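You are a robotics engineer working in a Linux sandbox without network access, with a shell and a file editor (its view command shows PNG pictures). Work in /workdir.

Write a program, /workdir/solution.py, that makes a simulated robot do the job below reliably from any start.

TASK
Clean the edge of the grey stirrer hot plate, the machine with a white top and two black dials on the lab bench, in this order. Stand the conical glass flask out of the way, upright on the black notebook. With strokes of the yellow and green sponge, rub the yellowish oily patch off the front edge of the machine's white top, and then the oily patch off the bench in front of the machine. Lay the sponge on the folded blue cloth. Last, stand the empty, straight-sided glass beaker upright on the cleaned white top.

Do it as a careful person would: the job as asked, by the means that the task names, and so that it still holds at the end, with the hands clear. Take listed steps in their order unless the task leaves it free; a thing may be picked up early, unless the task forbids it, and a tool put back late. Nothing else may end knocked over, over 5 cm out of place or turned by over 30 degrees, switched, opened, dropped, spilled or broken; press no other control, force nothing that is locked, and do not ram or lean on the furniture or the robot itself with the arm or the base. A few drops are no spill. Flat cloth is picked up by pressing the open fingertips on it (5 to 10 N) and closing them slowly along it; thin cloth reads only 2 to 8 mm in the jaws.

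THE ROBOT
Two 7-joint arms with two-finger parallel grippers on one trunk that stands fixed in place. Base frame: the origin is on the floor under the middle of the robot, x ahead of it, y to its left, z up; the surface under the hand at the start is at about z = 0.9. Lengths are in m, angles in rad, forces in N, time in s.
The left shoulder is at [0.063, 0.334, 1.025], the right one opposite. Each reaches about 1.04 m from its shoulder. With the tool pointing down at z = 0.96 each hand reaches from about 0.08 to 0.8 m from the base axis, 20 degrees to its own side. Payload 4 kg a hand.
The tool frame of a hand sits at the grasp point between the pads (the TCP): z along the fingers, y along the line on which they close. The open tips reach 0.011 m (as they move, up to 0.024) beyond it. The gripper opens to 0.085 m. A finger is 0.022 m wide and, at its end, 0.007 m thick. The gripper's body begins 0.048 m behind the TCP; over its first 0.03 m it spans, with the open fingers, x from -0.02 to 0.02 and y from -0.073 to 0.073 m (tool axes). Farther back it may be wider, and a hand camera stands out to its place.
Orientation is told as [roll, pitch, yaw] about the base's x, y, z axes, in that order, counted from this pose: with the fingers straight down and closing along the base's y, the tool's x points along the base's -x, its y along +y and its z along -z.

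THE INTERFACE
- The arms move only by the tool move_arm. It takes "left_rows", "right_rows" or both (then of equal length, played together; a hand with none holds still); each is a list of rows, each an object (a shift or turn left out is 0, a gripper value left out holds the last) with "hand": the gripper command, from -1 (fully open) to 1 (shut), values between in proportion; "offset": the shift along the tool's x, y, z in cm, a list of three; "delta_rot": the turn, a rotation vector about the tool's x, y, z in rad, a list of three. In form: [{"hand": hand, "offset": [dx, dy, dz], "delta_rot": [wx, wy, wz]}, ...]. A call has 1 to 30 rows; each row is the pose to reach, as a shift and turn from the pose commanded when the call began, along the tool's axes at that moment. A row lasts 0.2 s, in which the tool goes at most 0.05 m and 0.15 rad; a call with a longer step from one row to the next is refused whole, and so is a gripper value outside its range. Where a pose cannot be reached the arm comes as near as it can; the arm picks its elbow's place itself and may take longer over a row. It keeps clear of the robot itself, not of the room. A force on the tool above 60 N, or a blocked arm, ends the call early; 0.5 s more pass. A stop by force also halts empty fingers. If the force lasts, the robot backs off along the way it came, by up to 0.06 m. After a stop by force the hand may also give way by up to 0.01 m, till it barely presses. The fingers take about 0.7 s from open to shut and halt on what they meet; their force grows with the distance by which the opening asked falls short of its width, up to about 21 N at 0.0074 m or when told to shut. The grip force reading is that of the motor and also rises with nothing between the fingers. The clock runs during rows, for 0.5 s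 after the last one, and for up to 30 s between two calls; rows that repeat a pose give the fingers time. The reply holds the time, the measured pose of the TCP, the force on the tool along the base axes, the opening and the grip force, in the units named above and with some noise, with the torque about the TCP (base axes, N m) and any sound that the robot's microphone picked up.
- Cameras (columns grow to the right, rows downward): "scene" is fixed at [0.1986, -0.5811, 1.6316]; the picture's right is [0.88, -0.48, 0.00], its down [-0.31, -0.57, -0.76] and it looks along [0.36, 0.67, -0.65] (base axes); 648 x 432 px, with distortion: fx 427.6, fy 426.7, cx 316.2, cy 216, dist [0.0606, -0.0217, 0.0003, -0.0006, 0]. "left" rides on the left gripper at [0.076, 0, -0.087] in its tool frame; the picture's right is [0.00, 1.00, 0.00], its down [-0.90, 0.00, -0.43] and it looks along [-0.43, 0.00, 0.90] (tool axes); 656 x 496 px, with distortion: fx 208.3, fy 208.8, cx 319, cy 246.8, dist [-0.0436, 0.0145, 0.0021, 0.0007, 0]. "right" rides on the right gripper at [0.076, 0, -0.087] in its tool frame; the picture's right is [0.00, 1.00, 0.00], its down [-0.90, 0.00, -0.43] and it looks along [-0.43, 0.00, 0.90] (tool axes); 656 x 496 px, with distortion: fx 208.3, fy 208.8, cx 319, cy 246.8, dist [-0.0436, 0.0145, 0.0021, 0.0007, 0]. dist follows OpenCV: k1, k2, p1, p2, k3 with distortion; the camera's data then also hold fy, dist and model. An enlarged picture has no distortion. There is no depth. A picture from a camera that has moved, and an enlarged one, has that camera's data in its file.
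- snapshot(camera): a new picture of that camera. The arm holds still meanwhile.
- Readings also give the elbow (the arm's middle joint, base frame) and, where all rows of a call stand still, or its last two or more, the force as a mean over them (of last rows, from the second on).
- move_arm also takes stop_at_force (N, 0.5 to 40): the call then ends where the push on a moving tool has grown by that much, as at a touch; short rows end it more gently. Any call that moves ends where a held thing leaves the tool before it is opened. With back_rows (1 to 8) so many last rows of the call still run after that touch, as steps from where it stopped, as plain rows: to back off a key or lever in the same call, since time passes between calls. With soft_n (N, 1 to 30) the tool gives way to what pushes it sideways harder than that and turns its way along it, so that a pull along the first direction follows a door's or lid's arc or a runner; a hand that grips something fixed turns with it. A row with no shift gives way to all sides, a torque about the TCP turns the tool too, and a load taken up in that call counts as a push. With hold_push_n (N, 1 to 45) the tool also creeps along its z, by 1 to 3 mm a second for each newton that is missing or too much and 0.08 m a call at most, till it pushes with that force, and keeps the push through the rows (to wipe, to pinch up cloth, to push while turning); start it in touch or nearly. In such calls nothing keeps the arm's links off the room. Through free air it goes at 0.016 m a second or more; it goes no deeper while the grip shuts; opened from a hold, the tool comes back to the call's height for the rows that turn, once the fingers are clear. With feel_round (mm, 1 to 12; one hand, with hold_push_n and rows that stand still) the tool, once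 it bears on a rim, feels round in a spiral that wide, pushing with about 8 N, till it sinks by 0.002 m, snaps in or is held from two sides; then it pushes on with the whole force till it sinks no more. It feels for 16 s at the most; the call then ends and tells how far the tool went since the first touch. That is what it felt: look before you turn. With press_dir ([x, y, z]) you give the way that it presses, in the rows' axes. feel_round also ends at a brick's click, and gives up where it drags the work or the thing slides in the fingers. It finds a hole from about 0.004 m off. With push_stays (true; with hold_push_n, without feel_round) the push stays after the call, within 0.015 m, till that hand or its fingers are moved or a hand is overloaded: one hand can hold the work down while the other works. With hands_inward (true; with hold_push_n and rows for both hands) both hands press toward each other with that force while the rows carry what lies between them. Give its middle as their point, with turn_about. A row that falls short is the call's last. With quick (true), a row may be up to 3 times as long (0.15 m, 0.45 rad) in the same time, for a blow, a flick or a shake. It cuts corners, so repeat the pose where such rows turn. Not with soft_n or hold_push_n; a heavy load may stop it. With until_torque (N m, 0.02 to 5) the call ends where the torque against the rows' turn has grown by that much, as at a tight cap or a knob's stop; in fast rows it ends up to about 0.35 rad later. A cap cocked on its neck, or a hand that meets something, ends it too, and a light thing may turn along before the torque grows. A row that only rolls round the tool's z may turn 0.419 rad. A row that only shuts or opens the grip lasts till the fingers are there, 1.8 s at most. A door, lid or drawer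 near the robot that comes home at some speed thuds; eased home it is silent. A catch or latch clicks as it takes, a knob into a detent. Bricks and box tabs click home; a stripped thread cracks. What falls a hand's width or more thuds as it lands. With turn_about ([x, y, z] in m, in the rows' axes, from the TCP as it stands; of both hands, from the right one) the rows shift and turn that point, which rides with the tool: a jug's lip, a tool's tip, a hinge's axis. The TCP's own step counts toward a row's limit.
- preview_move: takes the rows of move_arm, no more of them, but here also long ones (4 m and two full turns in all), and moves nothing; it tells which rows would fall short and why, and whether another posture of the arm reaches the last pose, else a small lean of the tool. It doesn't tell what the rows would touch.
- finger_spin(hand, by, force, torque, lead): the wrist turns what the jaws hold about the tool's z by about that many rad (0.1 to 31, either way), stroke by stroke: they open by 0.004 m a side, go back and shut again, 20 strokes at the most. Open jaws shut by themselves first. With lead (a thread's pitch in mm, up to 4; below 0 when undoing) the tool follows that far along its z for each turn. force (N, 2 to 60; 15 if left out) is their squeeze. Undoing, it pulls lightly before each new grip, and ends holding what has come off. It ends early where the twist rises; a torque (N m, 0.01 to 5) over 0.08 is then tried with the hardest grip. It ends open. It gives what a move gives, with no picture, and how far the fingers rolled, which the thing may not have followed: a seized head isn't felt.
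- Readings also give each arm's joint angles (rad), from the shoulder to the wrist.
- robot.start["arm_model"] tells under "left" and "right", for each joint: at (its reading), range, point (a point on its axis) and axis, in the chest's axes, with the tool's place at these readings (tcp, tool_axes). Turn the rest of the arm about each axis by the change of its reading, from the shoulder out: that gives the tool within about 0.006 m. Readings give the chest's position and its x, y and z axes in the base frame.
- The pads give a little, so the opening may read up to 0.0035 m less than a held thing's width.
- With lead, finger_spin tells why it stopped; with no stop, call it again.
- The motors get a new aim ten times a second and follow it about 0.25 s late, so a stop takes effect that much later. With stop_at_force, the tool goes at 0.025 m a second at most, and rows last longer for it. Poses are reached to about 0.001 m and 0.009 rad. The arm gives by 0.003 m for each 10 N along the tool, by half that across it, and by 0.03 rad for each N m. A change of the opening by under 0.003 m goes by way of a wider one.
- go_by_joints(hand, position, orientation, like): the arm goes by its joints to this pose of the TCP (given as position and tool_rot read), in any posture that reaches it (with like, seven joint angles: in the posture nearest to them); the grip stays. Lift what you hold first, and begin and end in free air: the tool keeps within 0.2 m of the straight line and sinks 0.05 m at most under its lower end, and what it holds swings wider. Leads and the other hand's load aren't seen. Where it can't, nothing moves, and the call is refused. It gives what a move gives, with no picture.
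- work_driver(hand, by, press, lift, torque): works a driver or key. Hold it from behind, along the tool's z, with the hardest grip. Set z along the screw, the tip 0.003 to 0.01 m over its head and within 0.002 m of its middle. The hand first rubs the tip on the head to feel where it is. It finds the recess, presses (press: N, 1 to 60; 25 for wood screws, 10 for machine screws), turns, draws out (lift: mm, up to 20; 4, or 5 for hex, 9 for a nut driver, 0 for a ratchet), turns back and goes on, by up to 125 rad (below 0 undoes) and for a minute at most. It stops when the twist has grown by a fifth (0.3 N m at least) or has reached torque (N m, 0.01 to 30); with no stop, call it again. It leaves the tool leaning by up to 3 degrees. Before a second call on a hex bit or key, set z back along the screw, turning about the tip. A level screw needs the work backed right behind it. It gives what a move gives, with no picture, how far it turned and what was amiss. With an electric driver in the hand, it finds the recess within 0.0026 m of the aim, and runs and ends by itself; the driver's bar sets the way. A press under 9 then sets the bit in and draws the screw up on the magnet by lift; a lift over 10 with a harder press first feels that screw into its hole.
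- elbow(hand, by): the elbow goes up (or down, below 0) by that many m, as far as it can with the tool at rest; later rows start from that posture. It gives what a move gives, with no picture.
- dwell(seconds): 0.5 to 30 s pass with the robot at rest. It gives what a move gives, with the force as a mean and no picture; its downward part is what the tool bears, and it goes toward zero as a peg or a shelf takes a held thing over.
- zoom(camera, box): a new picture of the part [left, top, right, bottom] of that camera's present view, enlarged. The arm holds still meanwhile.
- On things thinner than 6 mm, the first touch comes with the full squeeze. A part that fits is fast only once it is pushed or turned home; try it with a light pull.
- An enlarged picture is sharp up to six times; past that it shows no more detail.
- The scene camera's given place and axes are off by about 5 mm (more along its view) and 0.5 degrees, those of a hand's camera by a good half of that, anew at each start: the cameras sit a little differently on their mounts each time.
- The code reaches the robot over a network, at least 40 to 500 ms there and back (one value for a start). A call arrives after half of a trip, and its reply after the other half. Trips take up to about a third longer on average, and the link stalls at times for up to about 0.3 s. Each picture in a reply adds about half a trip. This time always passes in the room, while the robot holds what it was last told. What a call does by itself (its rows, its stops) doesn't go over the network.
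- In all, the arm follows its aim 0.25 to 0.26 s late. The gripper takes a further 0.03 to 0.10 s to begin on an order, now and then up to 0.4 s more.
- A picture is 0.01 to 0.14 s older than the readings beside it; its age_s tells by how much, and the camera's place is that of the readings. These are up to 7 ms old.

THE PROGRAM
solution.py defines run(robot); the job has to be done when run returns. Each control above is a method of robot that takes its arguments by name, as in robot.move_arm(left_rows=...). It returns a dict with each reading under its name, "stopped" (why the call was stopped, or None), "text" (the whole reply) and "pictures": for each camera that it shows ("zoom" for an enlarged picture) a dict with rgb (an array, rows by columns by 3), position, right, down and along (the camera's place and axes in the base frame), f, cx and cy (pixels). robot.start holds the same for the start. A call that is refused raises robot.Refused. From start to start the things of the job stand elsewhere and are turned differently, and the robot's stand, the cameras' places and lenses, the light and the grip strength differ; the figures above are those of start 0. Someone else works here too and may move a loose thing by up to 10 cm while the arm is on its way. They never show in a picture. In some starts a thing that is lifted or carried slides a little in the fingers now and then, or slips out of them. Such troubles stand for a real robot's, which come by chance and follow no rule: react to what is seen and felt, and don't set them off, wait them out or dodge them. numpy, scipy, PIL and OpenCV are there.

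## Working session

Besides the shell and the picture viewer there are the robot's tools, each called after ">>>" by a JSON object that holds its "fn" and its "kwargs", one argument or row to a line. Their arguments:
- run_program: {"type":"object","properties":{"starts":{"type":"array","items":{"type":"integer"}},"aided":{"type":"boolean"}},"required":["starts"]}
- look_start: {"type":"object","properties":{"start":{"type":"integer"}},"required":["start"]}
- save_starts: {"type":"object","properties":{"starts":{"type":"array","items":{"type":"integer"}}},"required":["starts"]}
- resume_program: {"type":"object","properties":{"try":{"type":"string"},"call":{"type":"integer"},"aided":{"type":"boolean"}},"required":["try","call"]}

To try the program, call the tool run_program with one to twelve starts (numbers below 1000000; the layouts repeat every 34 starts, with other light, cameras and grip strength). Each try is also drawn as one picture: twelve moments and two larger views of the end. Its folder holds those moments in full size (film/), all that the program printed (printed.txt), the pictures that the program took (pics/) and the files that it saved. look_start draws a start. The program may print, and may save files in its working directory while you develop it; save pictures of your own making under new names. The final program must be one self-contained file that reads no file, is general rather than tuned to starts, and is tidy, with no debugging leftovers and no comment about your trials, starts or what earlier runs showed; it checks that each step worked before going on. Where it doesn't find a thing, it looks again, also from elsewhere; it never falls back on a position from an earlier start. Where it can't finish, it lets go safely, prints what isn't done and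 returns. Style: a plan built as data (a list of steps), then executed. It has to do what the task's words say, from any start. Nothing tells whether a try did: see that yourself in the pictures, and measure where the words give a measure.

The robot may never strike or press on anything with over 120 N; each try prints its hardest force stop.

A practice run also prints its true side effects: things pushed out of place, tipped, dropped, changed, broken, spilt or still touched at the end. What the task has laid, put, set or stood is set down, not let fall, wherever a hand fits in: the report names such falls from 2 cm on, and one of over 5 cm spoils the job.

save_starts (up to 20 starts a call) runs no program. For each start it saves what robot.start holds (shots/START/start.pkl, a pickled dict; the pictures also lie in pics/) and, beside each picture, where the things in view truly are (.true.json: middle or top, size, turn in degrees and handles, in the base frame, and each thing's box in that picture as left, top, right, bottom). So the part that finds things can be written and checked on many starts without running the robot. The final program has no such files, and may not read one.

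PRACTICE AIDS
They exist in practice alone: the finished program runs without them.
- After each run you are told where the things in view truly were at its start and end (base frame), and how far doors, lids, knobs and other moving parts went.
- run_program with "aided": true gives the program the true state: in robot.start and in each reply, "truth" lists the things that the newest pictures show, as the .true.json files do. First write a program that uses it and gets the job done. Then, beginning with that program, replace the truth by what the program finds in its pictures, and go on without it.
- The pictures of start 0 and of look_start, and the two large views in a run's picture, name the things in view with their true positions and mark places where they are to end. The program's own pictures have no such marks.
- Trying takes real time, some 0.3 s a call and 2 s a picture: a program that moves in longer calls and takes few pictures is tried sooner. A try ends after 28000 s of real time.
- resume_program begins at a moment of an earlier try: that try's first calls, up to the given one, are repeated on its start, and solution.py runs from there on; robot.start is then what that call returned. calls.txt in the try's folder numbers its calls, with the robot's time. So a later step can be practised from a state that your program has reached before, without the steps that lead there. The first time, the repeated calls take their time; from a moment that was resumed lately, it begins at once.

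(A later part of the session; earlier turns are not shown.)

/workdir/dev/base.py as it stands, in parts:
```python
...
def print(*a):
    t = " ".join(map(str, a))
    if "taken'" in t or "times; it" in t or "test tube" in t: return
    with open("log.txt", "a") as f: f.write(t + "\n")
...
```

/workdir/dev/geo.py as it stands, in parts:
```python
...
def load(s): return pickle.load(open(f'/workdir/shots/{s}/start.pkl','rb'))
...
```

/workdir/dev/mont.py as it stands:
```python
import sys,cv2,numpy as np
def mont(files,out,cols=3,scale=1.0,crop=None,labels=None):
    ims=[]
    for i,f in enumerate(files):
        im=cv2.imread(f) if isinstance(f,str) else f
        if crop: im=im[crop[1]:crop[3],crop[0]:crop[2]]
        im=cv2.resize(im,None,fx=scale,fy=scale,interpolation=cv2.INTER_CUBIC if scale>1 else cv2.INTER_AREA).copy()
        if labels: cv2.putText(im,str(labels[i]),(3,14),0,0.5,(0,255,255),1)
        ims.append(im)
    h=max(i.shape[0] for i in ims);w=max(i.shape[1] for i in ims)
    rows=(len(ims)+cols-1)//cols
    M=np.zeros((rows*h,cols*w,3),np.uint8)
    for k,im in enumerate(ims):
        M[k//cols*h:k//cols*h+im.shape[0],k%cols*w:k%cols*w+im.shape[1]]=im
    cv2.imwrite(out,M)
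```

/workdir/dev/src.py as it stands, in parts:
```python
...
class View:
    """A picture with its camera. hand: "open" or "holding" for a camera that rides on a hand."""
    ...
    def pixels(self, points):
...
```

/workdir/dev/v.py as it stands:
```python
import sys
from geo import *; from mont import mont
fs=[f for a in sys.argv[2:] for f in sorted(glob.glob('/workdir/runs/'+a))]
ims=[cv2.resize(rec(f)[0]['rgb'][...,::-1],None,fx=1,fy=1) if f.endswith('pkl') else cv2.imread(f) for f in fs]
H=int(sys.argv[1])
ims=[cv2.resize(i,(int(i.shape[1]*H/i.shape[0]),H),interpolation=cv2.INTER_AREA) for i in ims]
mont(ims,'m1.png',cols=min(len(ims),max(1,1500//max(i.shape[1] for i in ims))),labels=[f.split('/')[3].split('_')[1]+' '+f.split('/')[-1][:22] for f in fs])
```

View /workdir/dev/m1.png

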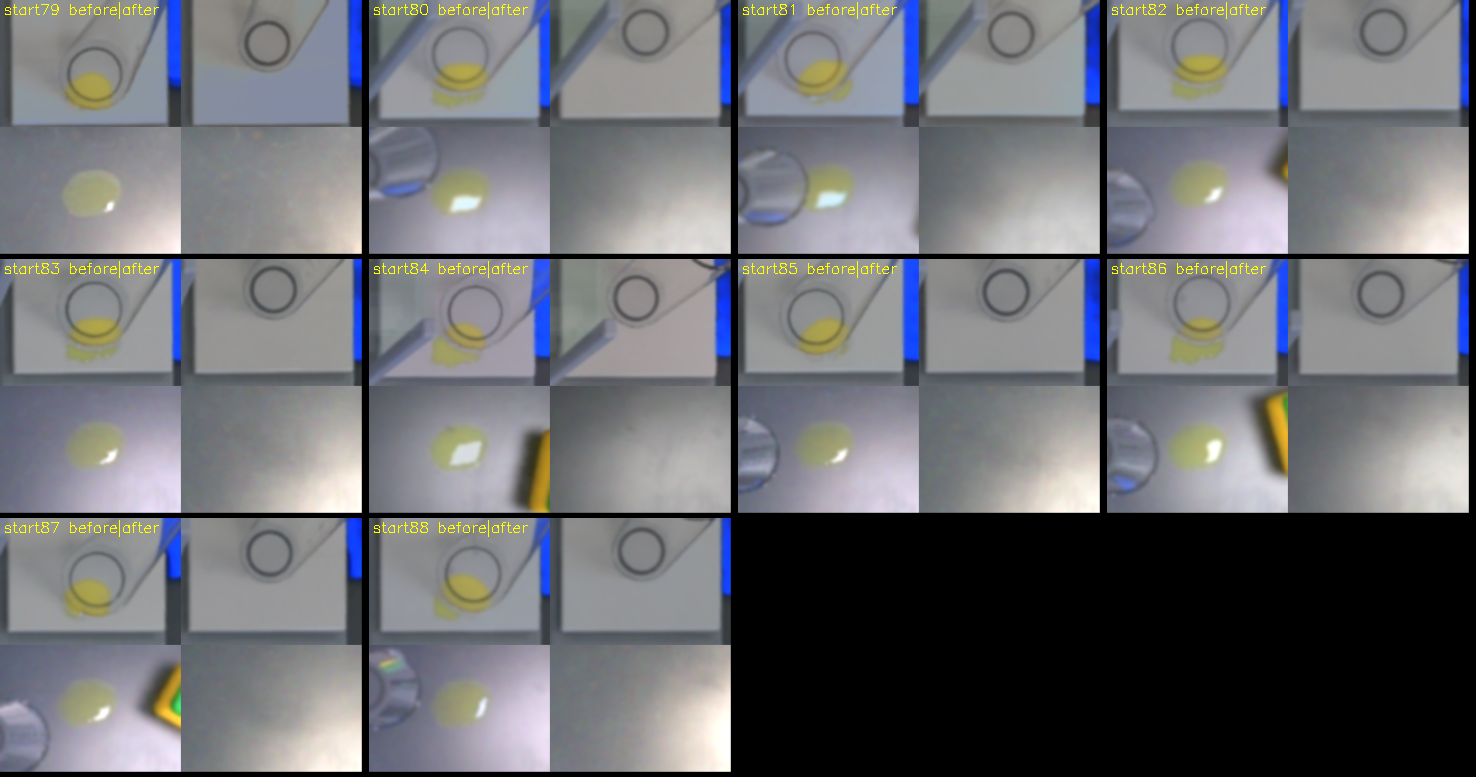

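View /workdir/runs/031_start85/film.png

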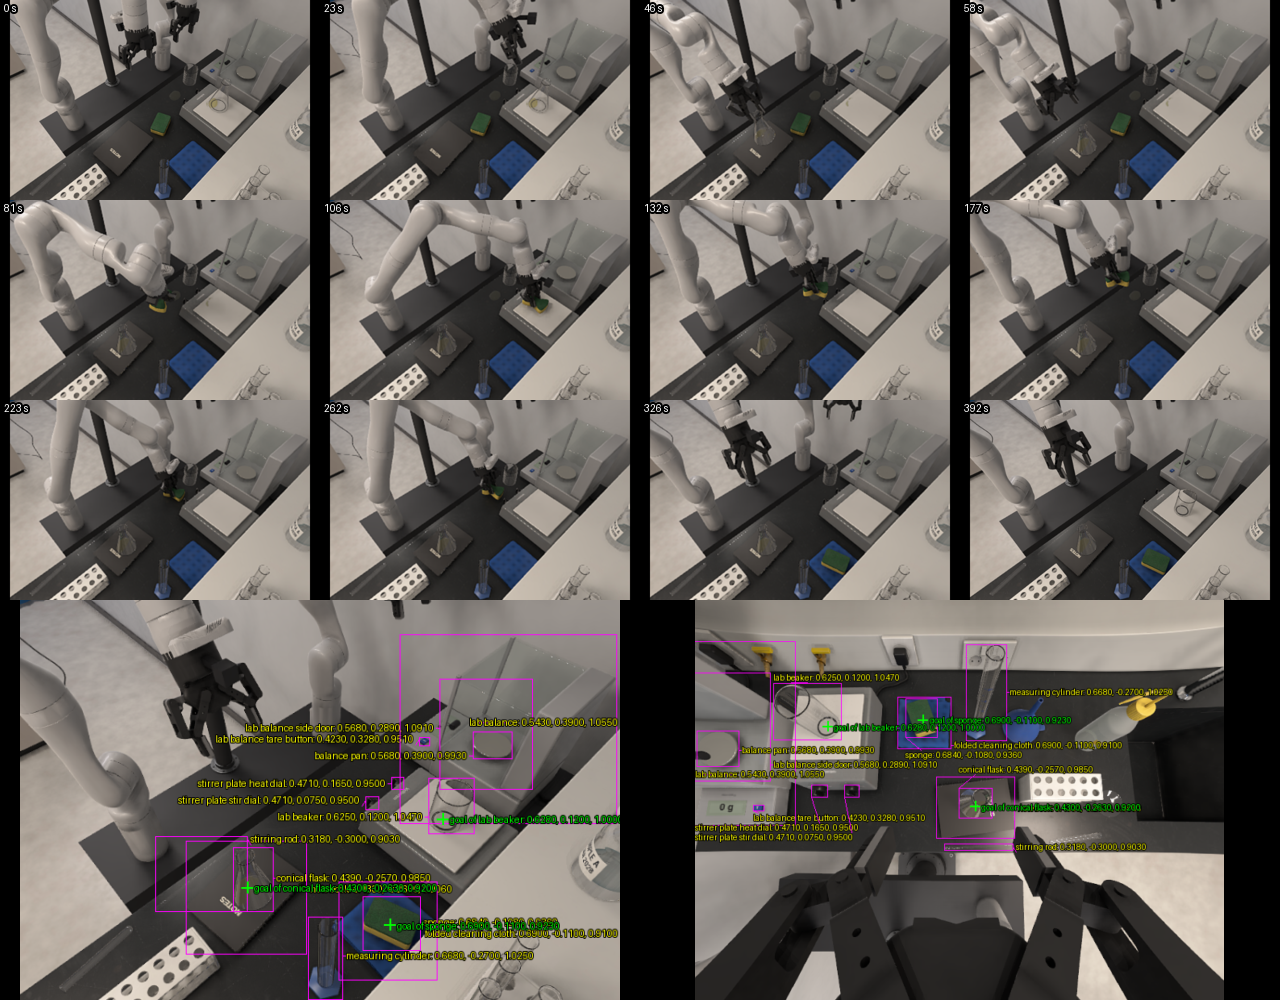

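```bash
cd /workdir/dev; ls ../runs/031_start85/pics | grep png | tr '\n' ' '; echo; ls ../runs/031_start85/film; python3 - <<'EOF'
import json,glob
for f in glob.glob('/workdir/shots/1/pics/*scene.true.json')[:1]:
    print(open(f).read()[:3000])
EOF
```

```text
000_left.png 000_right.png 000_scene.png 005_left.png 006_right.png 007_zoom.png 008_zoom.png 009_left.png 011_right.png 012_zoom.png 019_right.png 020_zoom.png 024_right.png 027_right.png 029_right.png 038_right.png 039_scene.png 040_right.png 042_right.png 050_right.png 051_zoom.png 052_right.png 060_right.png 066_right.png 074_right.png 075_zoom.png 094_right.png 096_zoom.png 112_right.png 113_zoom.png 118_right.png 119_zoom.png 120_left.png 121_zoom.png 146_right.png 147_zoom.png 148_left.png 150_zoom.png 175_right.png 176_zoom.png 183_right.png 184_right.png 192_right.png 193_right.png 197_left.png 198_right.png 199_left.png 200_right.png 201_zoom.png 202_left.png 203_right.png 204_left.png 205_right.png 206_left.png 207_right.png 208_zoom.png 213_left.png 214_zoom.png 217_left.png 219_left.png 223_left.png 224_right.png 225_zoom.png 230_left.png 231_zoom.png 234_left.png 236_left.png 238_left.png 241_left.png 246_left.png 247_left.png 252_left.png 253_zoom.png 260_left.png 261_right.png 262_left.png 263_right.png 264_zoom.png 265_left.png 266_right.png 267_left.png 268_right.png 269_left.png 270_right.png 271_left.png 272_right.png 273_zoom.png 
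00_0s.png
01_23s.png
02_46s.png
03_58s.png
04_81s.png
05_106s.png
06_132s.png
07_177s.png
08_223s.png
09_262s.png
10_326s.png
11_392s.png
{"time_s": 0.0, "things": [{"name": "conical flask", "centre": [0.608, 0.07, 1.072], "size": [0.084, 0.084, 0.145], "yaw": 90.0, "tilt": 0, "foot_top_z": [1.0, 1.145], "box": [311, 133, 345, 197]}, {"name": "notebook", "centre": [0.44, -0.306, 0.906], "size": [0.155, 0.21, 0.013], "yaw": -171.0, "tilt": 0, "foot_top_z": [0.9, 0.913], "box": [269, 301, 386, 412]}, {"name": "sponge", "centre": [0.516, -0.117, 0.916], "corners": [[0.47, -0.09, 0.917], [0.508, -0.17, 0.929], [0.562, -0.144, 0.917], [0.524, -0.064, 0.903]], "top_z": 0.932, "box": [300, 252, 348, 295]}, {"name": "folded cleaning cloth", "centre": [0.69, -0.16, 0.91], "size": [0.161, 0.168, 0.02], "yaw": 90.0, "tilt": 0, "foot_top_z": [0.899, 0.921], "box": [354, 234, 446, 302]}, {"name": "lab beaker", "centre": [0.336, 0.161, 0.947], "size": [0.075, 0.071, 0.095], "yaw": -16.0, "tilt": 0, "foot_top_z": [0.9, 0.995], "box": [196, 185, 229, 231]}, {"name": "plate", "top": [0.628, 0.07, 1.0], "size": [0.132, 0.132], "yaw": -90.0}, {"name": "lab balance side door", "centre": [0.568, 0.239, 1.091], "handles": [[0.513, 0.222, 1.097]], "moves": "slides", "axis": [1.0, 0.0, 0.0], "now": 0.0, "shut_open": [0.0, 0.108], "box": [253, 79, 317, 161]}, {"name": "stirrer plate heat dial", "centre": [0.471, 0.115, 0.95], "handles": [[0.473, 0.115, 0.949]], "moves": "turns", "axis": [-0.99, 0.0, 0.15], "pivot": [0.482, 0.115, 0.948], "now": 270.0, "shut_open": [270.0, 0.0], "box": [263, 198, 276, 212]}, {"name": "stirrer plate stir dial", "centre": [0.471, 0.025, 0.95], "handles": [[0.473, 0.025, 0.949]], "moves": "turns", "axis": [0.99, 0.0, -0.15], "pivot": [0.482, 0.025, 0.948], "now": 0.0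, "shut_open": [0.0, 180.0], "box": [276, 221, 289, 235]}, {"name": "lab balance tare button", "centre": [0.423, 0.278, 0.951], "handles": [[0.423, 0.278, 0.954]], "moves": "slides", "axis": [0.0, 0.0, -1.0], "now": -0.0, "shut_open": [0.0, 0.002]}, {"name": "stirring rod", "centre": [0.318, -0.35, 0.903], "size": [0.25, 0.007, 0.007], "yaw": -87.0, "tilt": 0, "foot_top_z": [0.9, 0.907], "box": [252, 342, 302, 438]}, {"name": "stirrer plate", "centre": [0.613, 0.07, 0.95], "size": [0.2, 0.271, 0.1], "yaw": -90.0, "tilt": 0, "foot_top_z": [0.9, 1.0], "box": [267, 156, 396, 253]}, {"name": "balance pan", "centre": [0.568, 0.34, 0.993], "size": [0.09, 0.09, 0.016], "yaw": 90.0, "tilt": 0, "foot_top_z": [0.985, 1.001], "box": [258, 124, 291, 143]}, {"name": "lab balance", "centre": [0.543, 0.34, 1.055], "size": [0.21, 0.33, 0.31], "yaw": -90.0, "tilt": 0, "foot_top_z": [0.9, 1.21], "box": [204, 36, 337, 196]}, {"name": "measuring cylinder", "centre": [0.668, -0.32, 1.025], "size": [0.066, 0.057, 0.25], "yaw": -90.0, "tilt": 0, "foot_top_z": [0.9, 1.15], "box": [413, 234, 452, 335]}]}
```

```bash
cd /workdir/dev; python3 v.py 360 '031_start85/pics/0[0-4]*zoom.png' '031_start79/pics/0[0-4]*zoom.png'
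```

```text
(no output)
```

View /workdir/dev/m1.png

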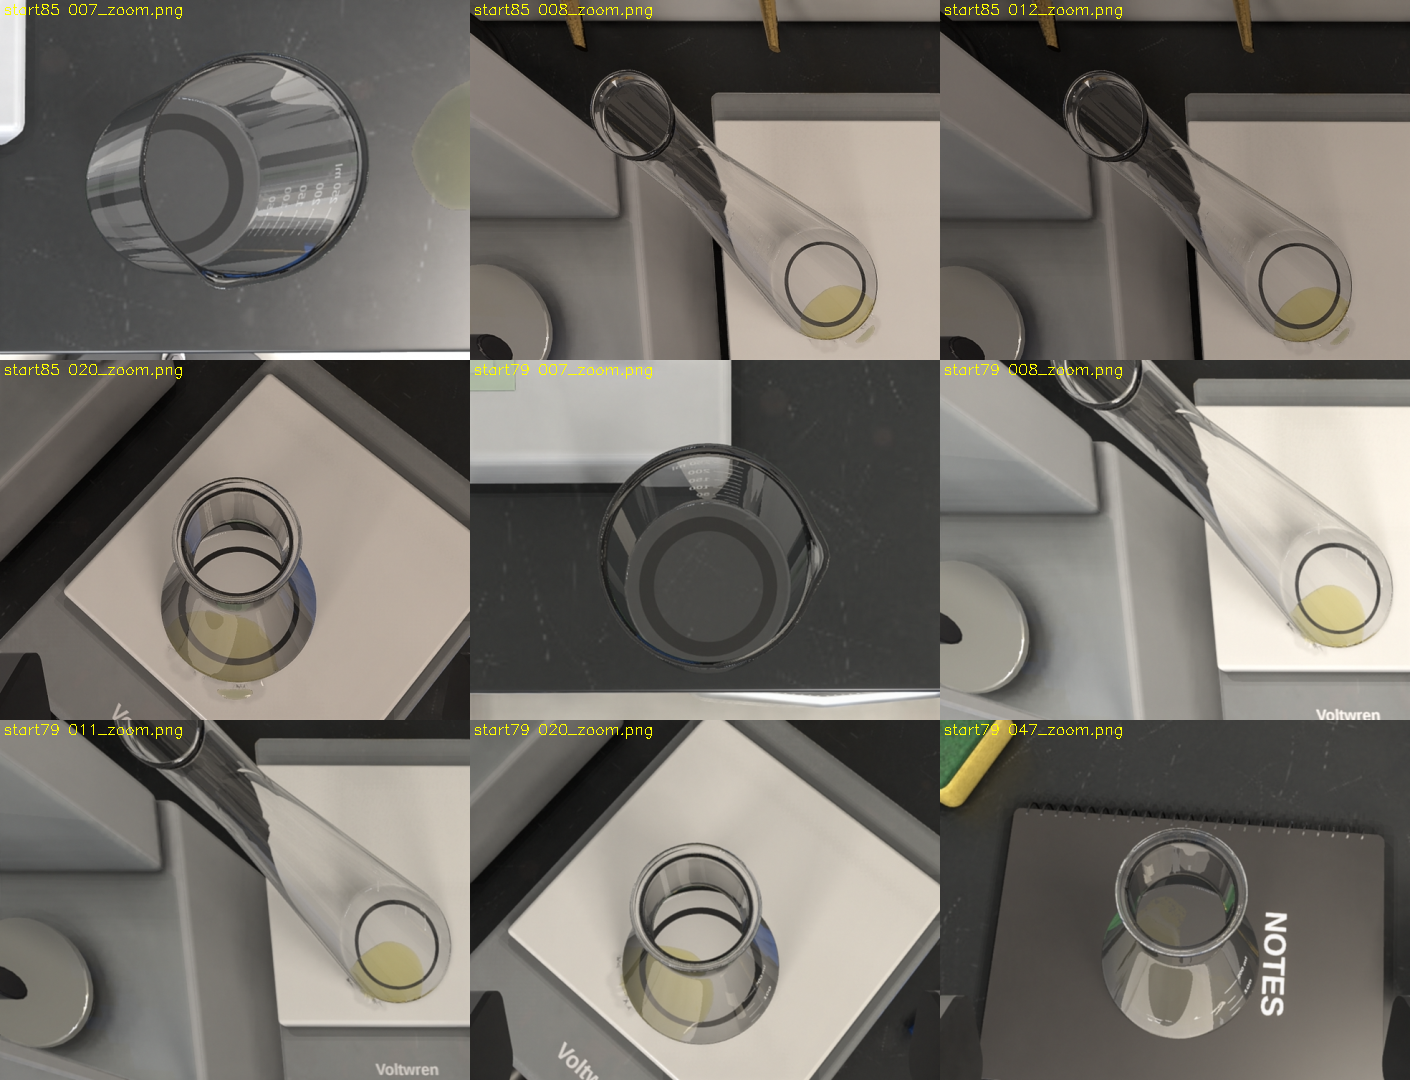

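```bash
cd /workdir/dev; python3 - <<'EOF'
import cv2,glob,json,numpy as np
from mont import mont
import src as S
def pic(f):
    p=json.load(open(f[:-3]+'json')); p={k:(np.array(v) if isinstance(v,list) else v) for k,v in p.items()}; p['rgb']=cv2.imread(f)[...,::-1].copy(); return p
ends={79:(0.487,-0.207),85:(0.439,-0.257),87:(0.476,-0.255),88:(0.42,-0.207),81:(0.43,-0.29)}
ims=[];L=[]
for s,xy in ends.items():
    d=f'../runs/031_start{s}'
    v=S.View(pic(d+'/pics/000_scene.png'))
    u=v.pixels([(*xy,0.96)])[0].astype(int)
    fs=sorted(glob.glob(d+'/film/*.png'))
    for f in [fs[k] for k in (3,4,5,6,7,8,11)]:
        im=cv2.imread(f); k=im.shape[1]/648
        c=im[int((u[1]-45)*k):int((u[1]+45)*k),int((u[0]-35)*k):int((u[0]+35)*k)].astype(np.float32)
        m=c.mean(2,keepdims=True); c=np.clip(1.6*(m+2*(c-m)),0,255).astype(np.uint8)
        ims.append(cv2.resize(c,(210,270),interpolation=cv2.INTER_CUBIC)); L.append(f'{s} '+f.split('/')[-1])
mont(ims,'m1.png',cols=7,labels=L)
EOF
```

```text
(no output)
```

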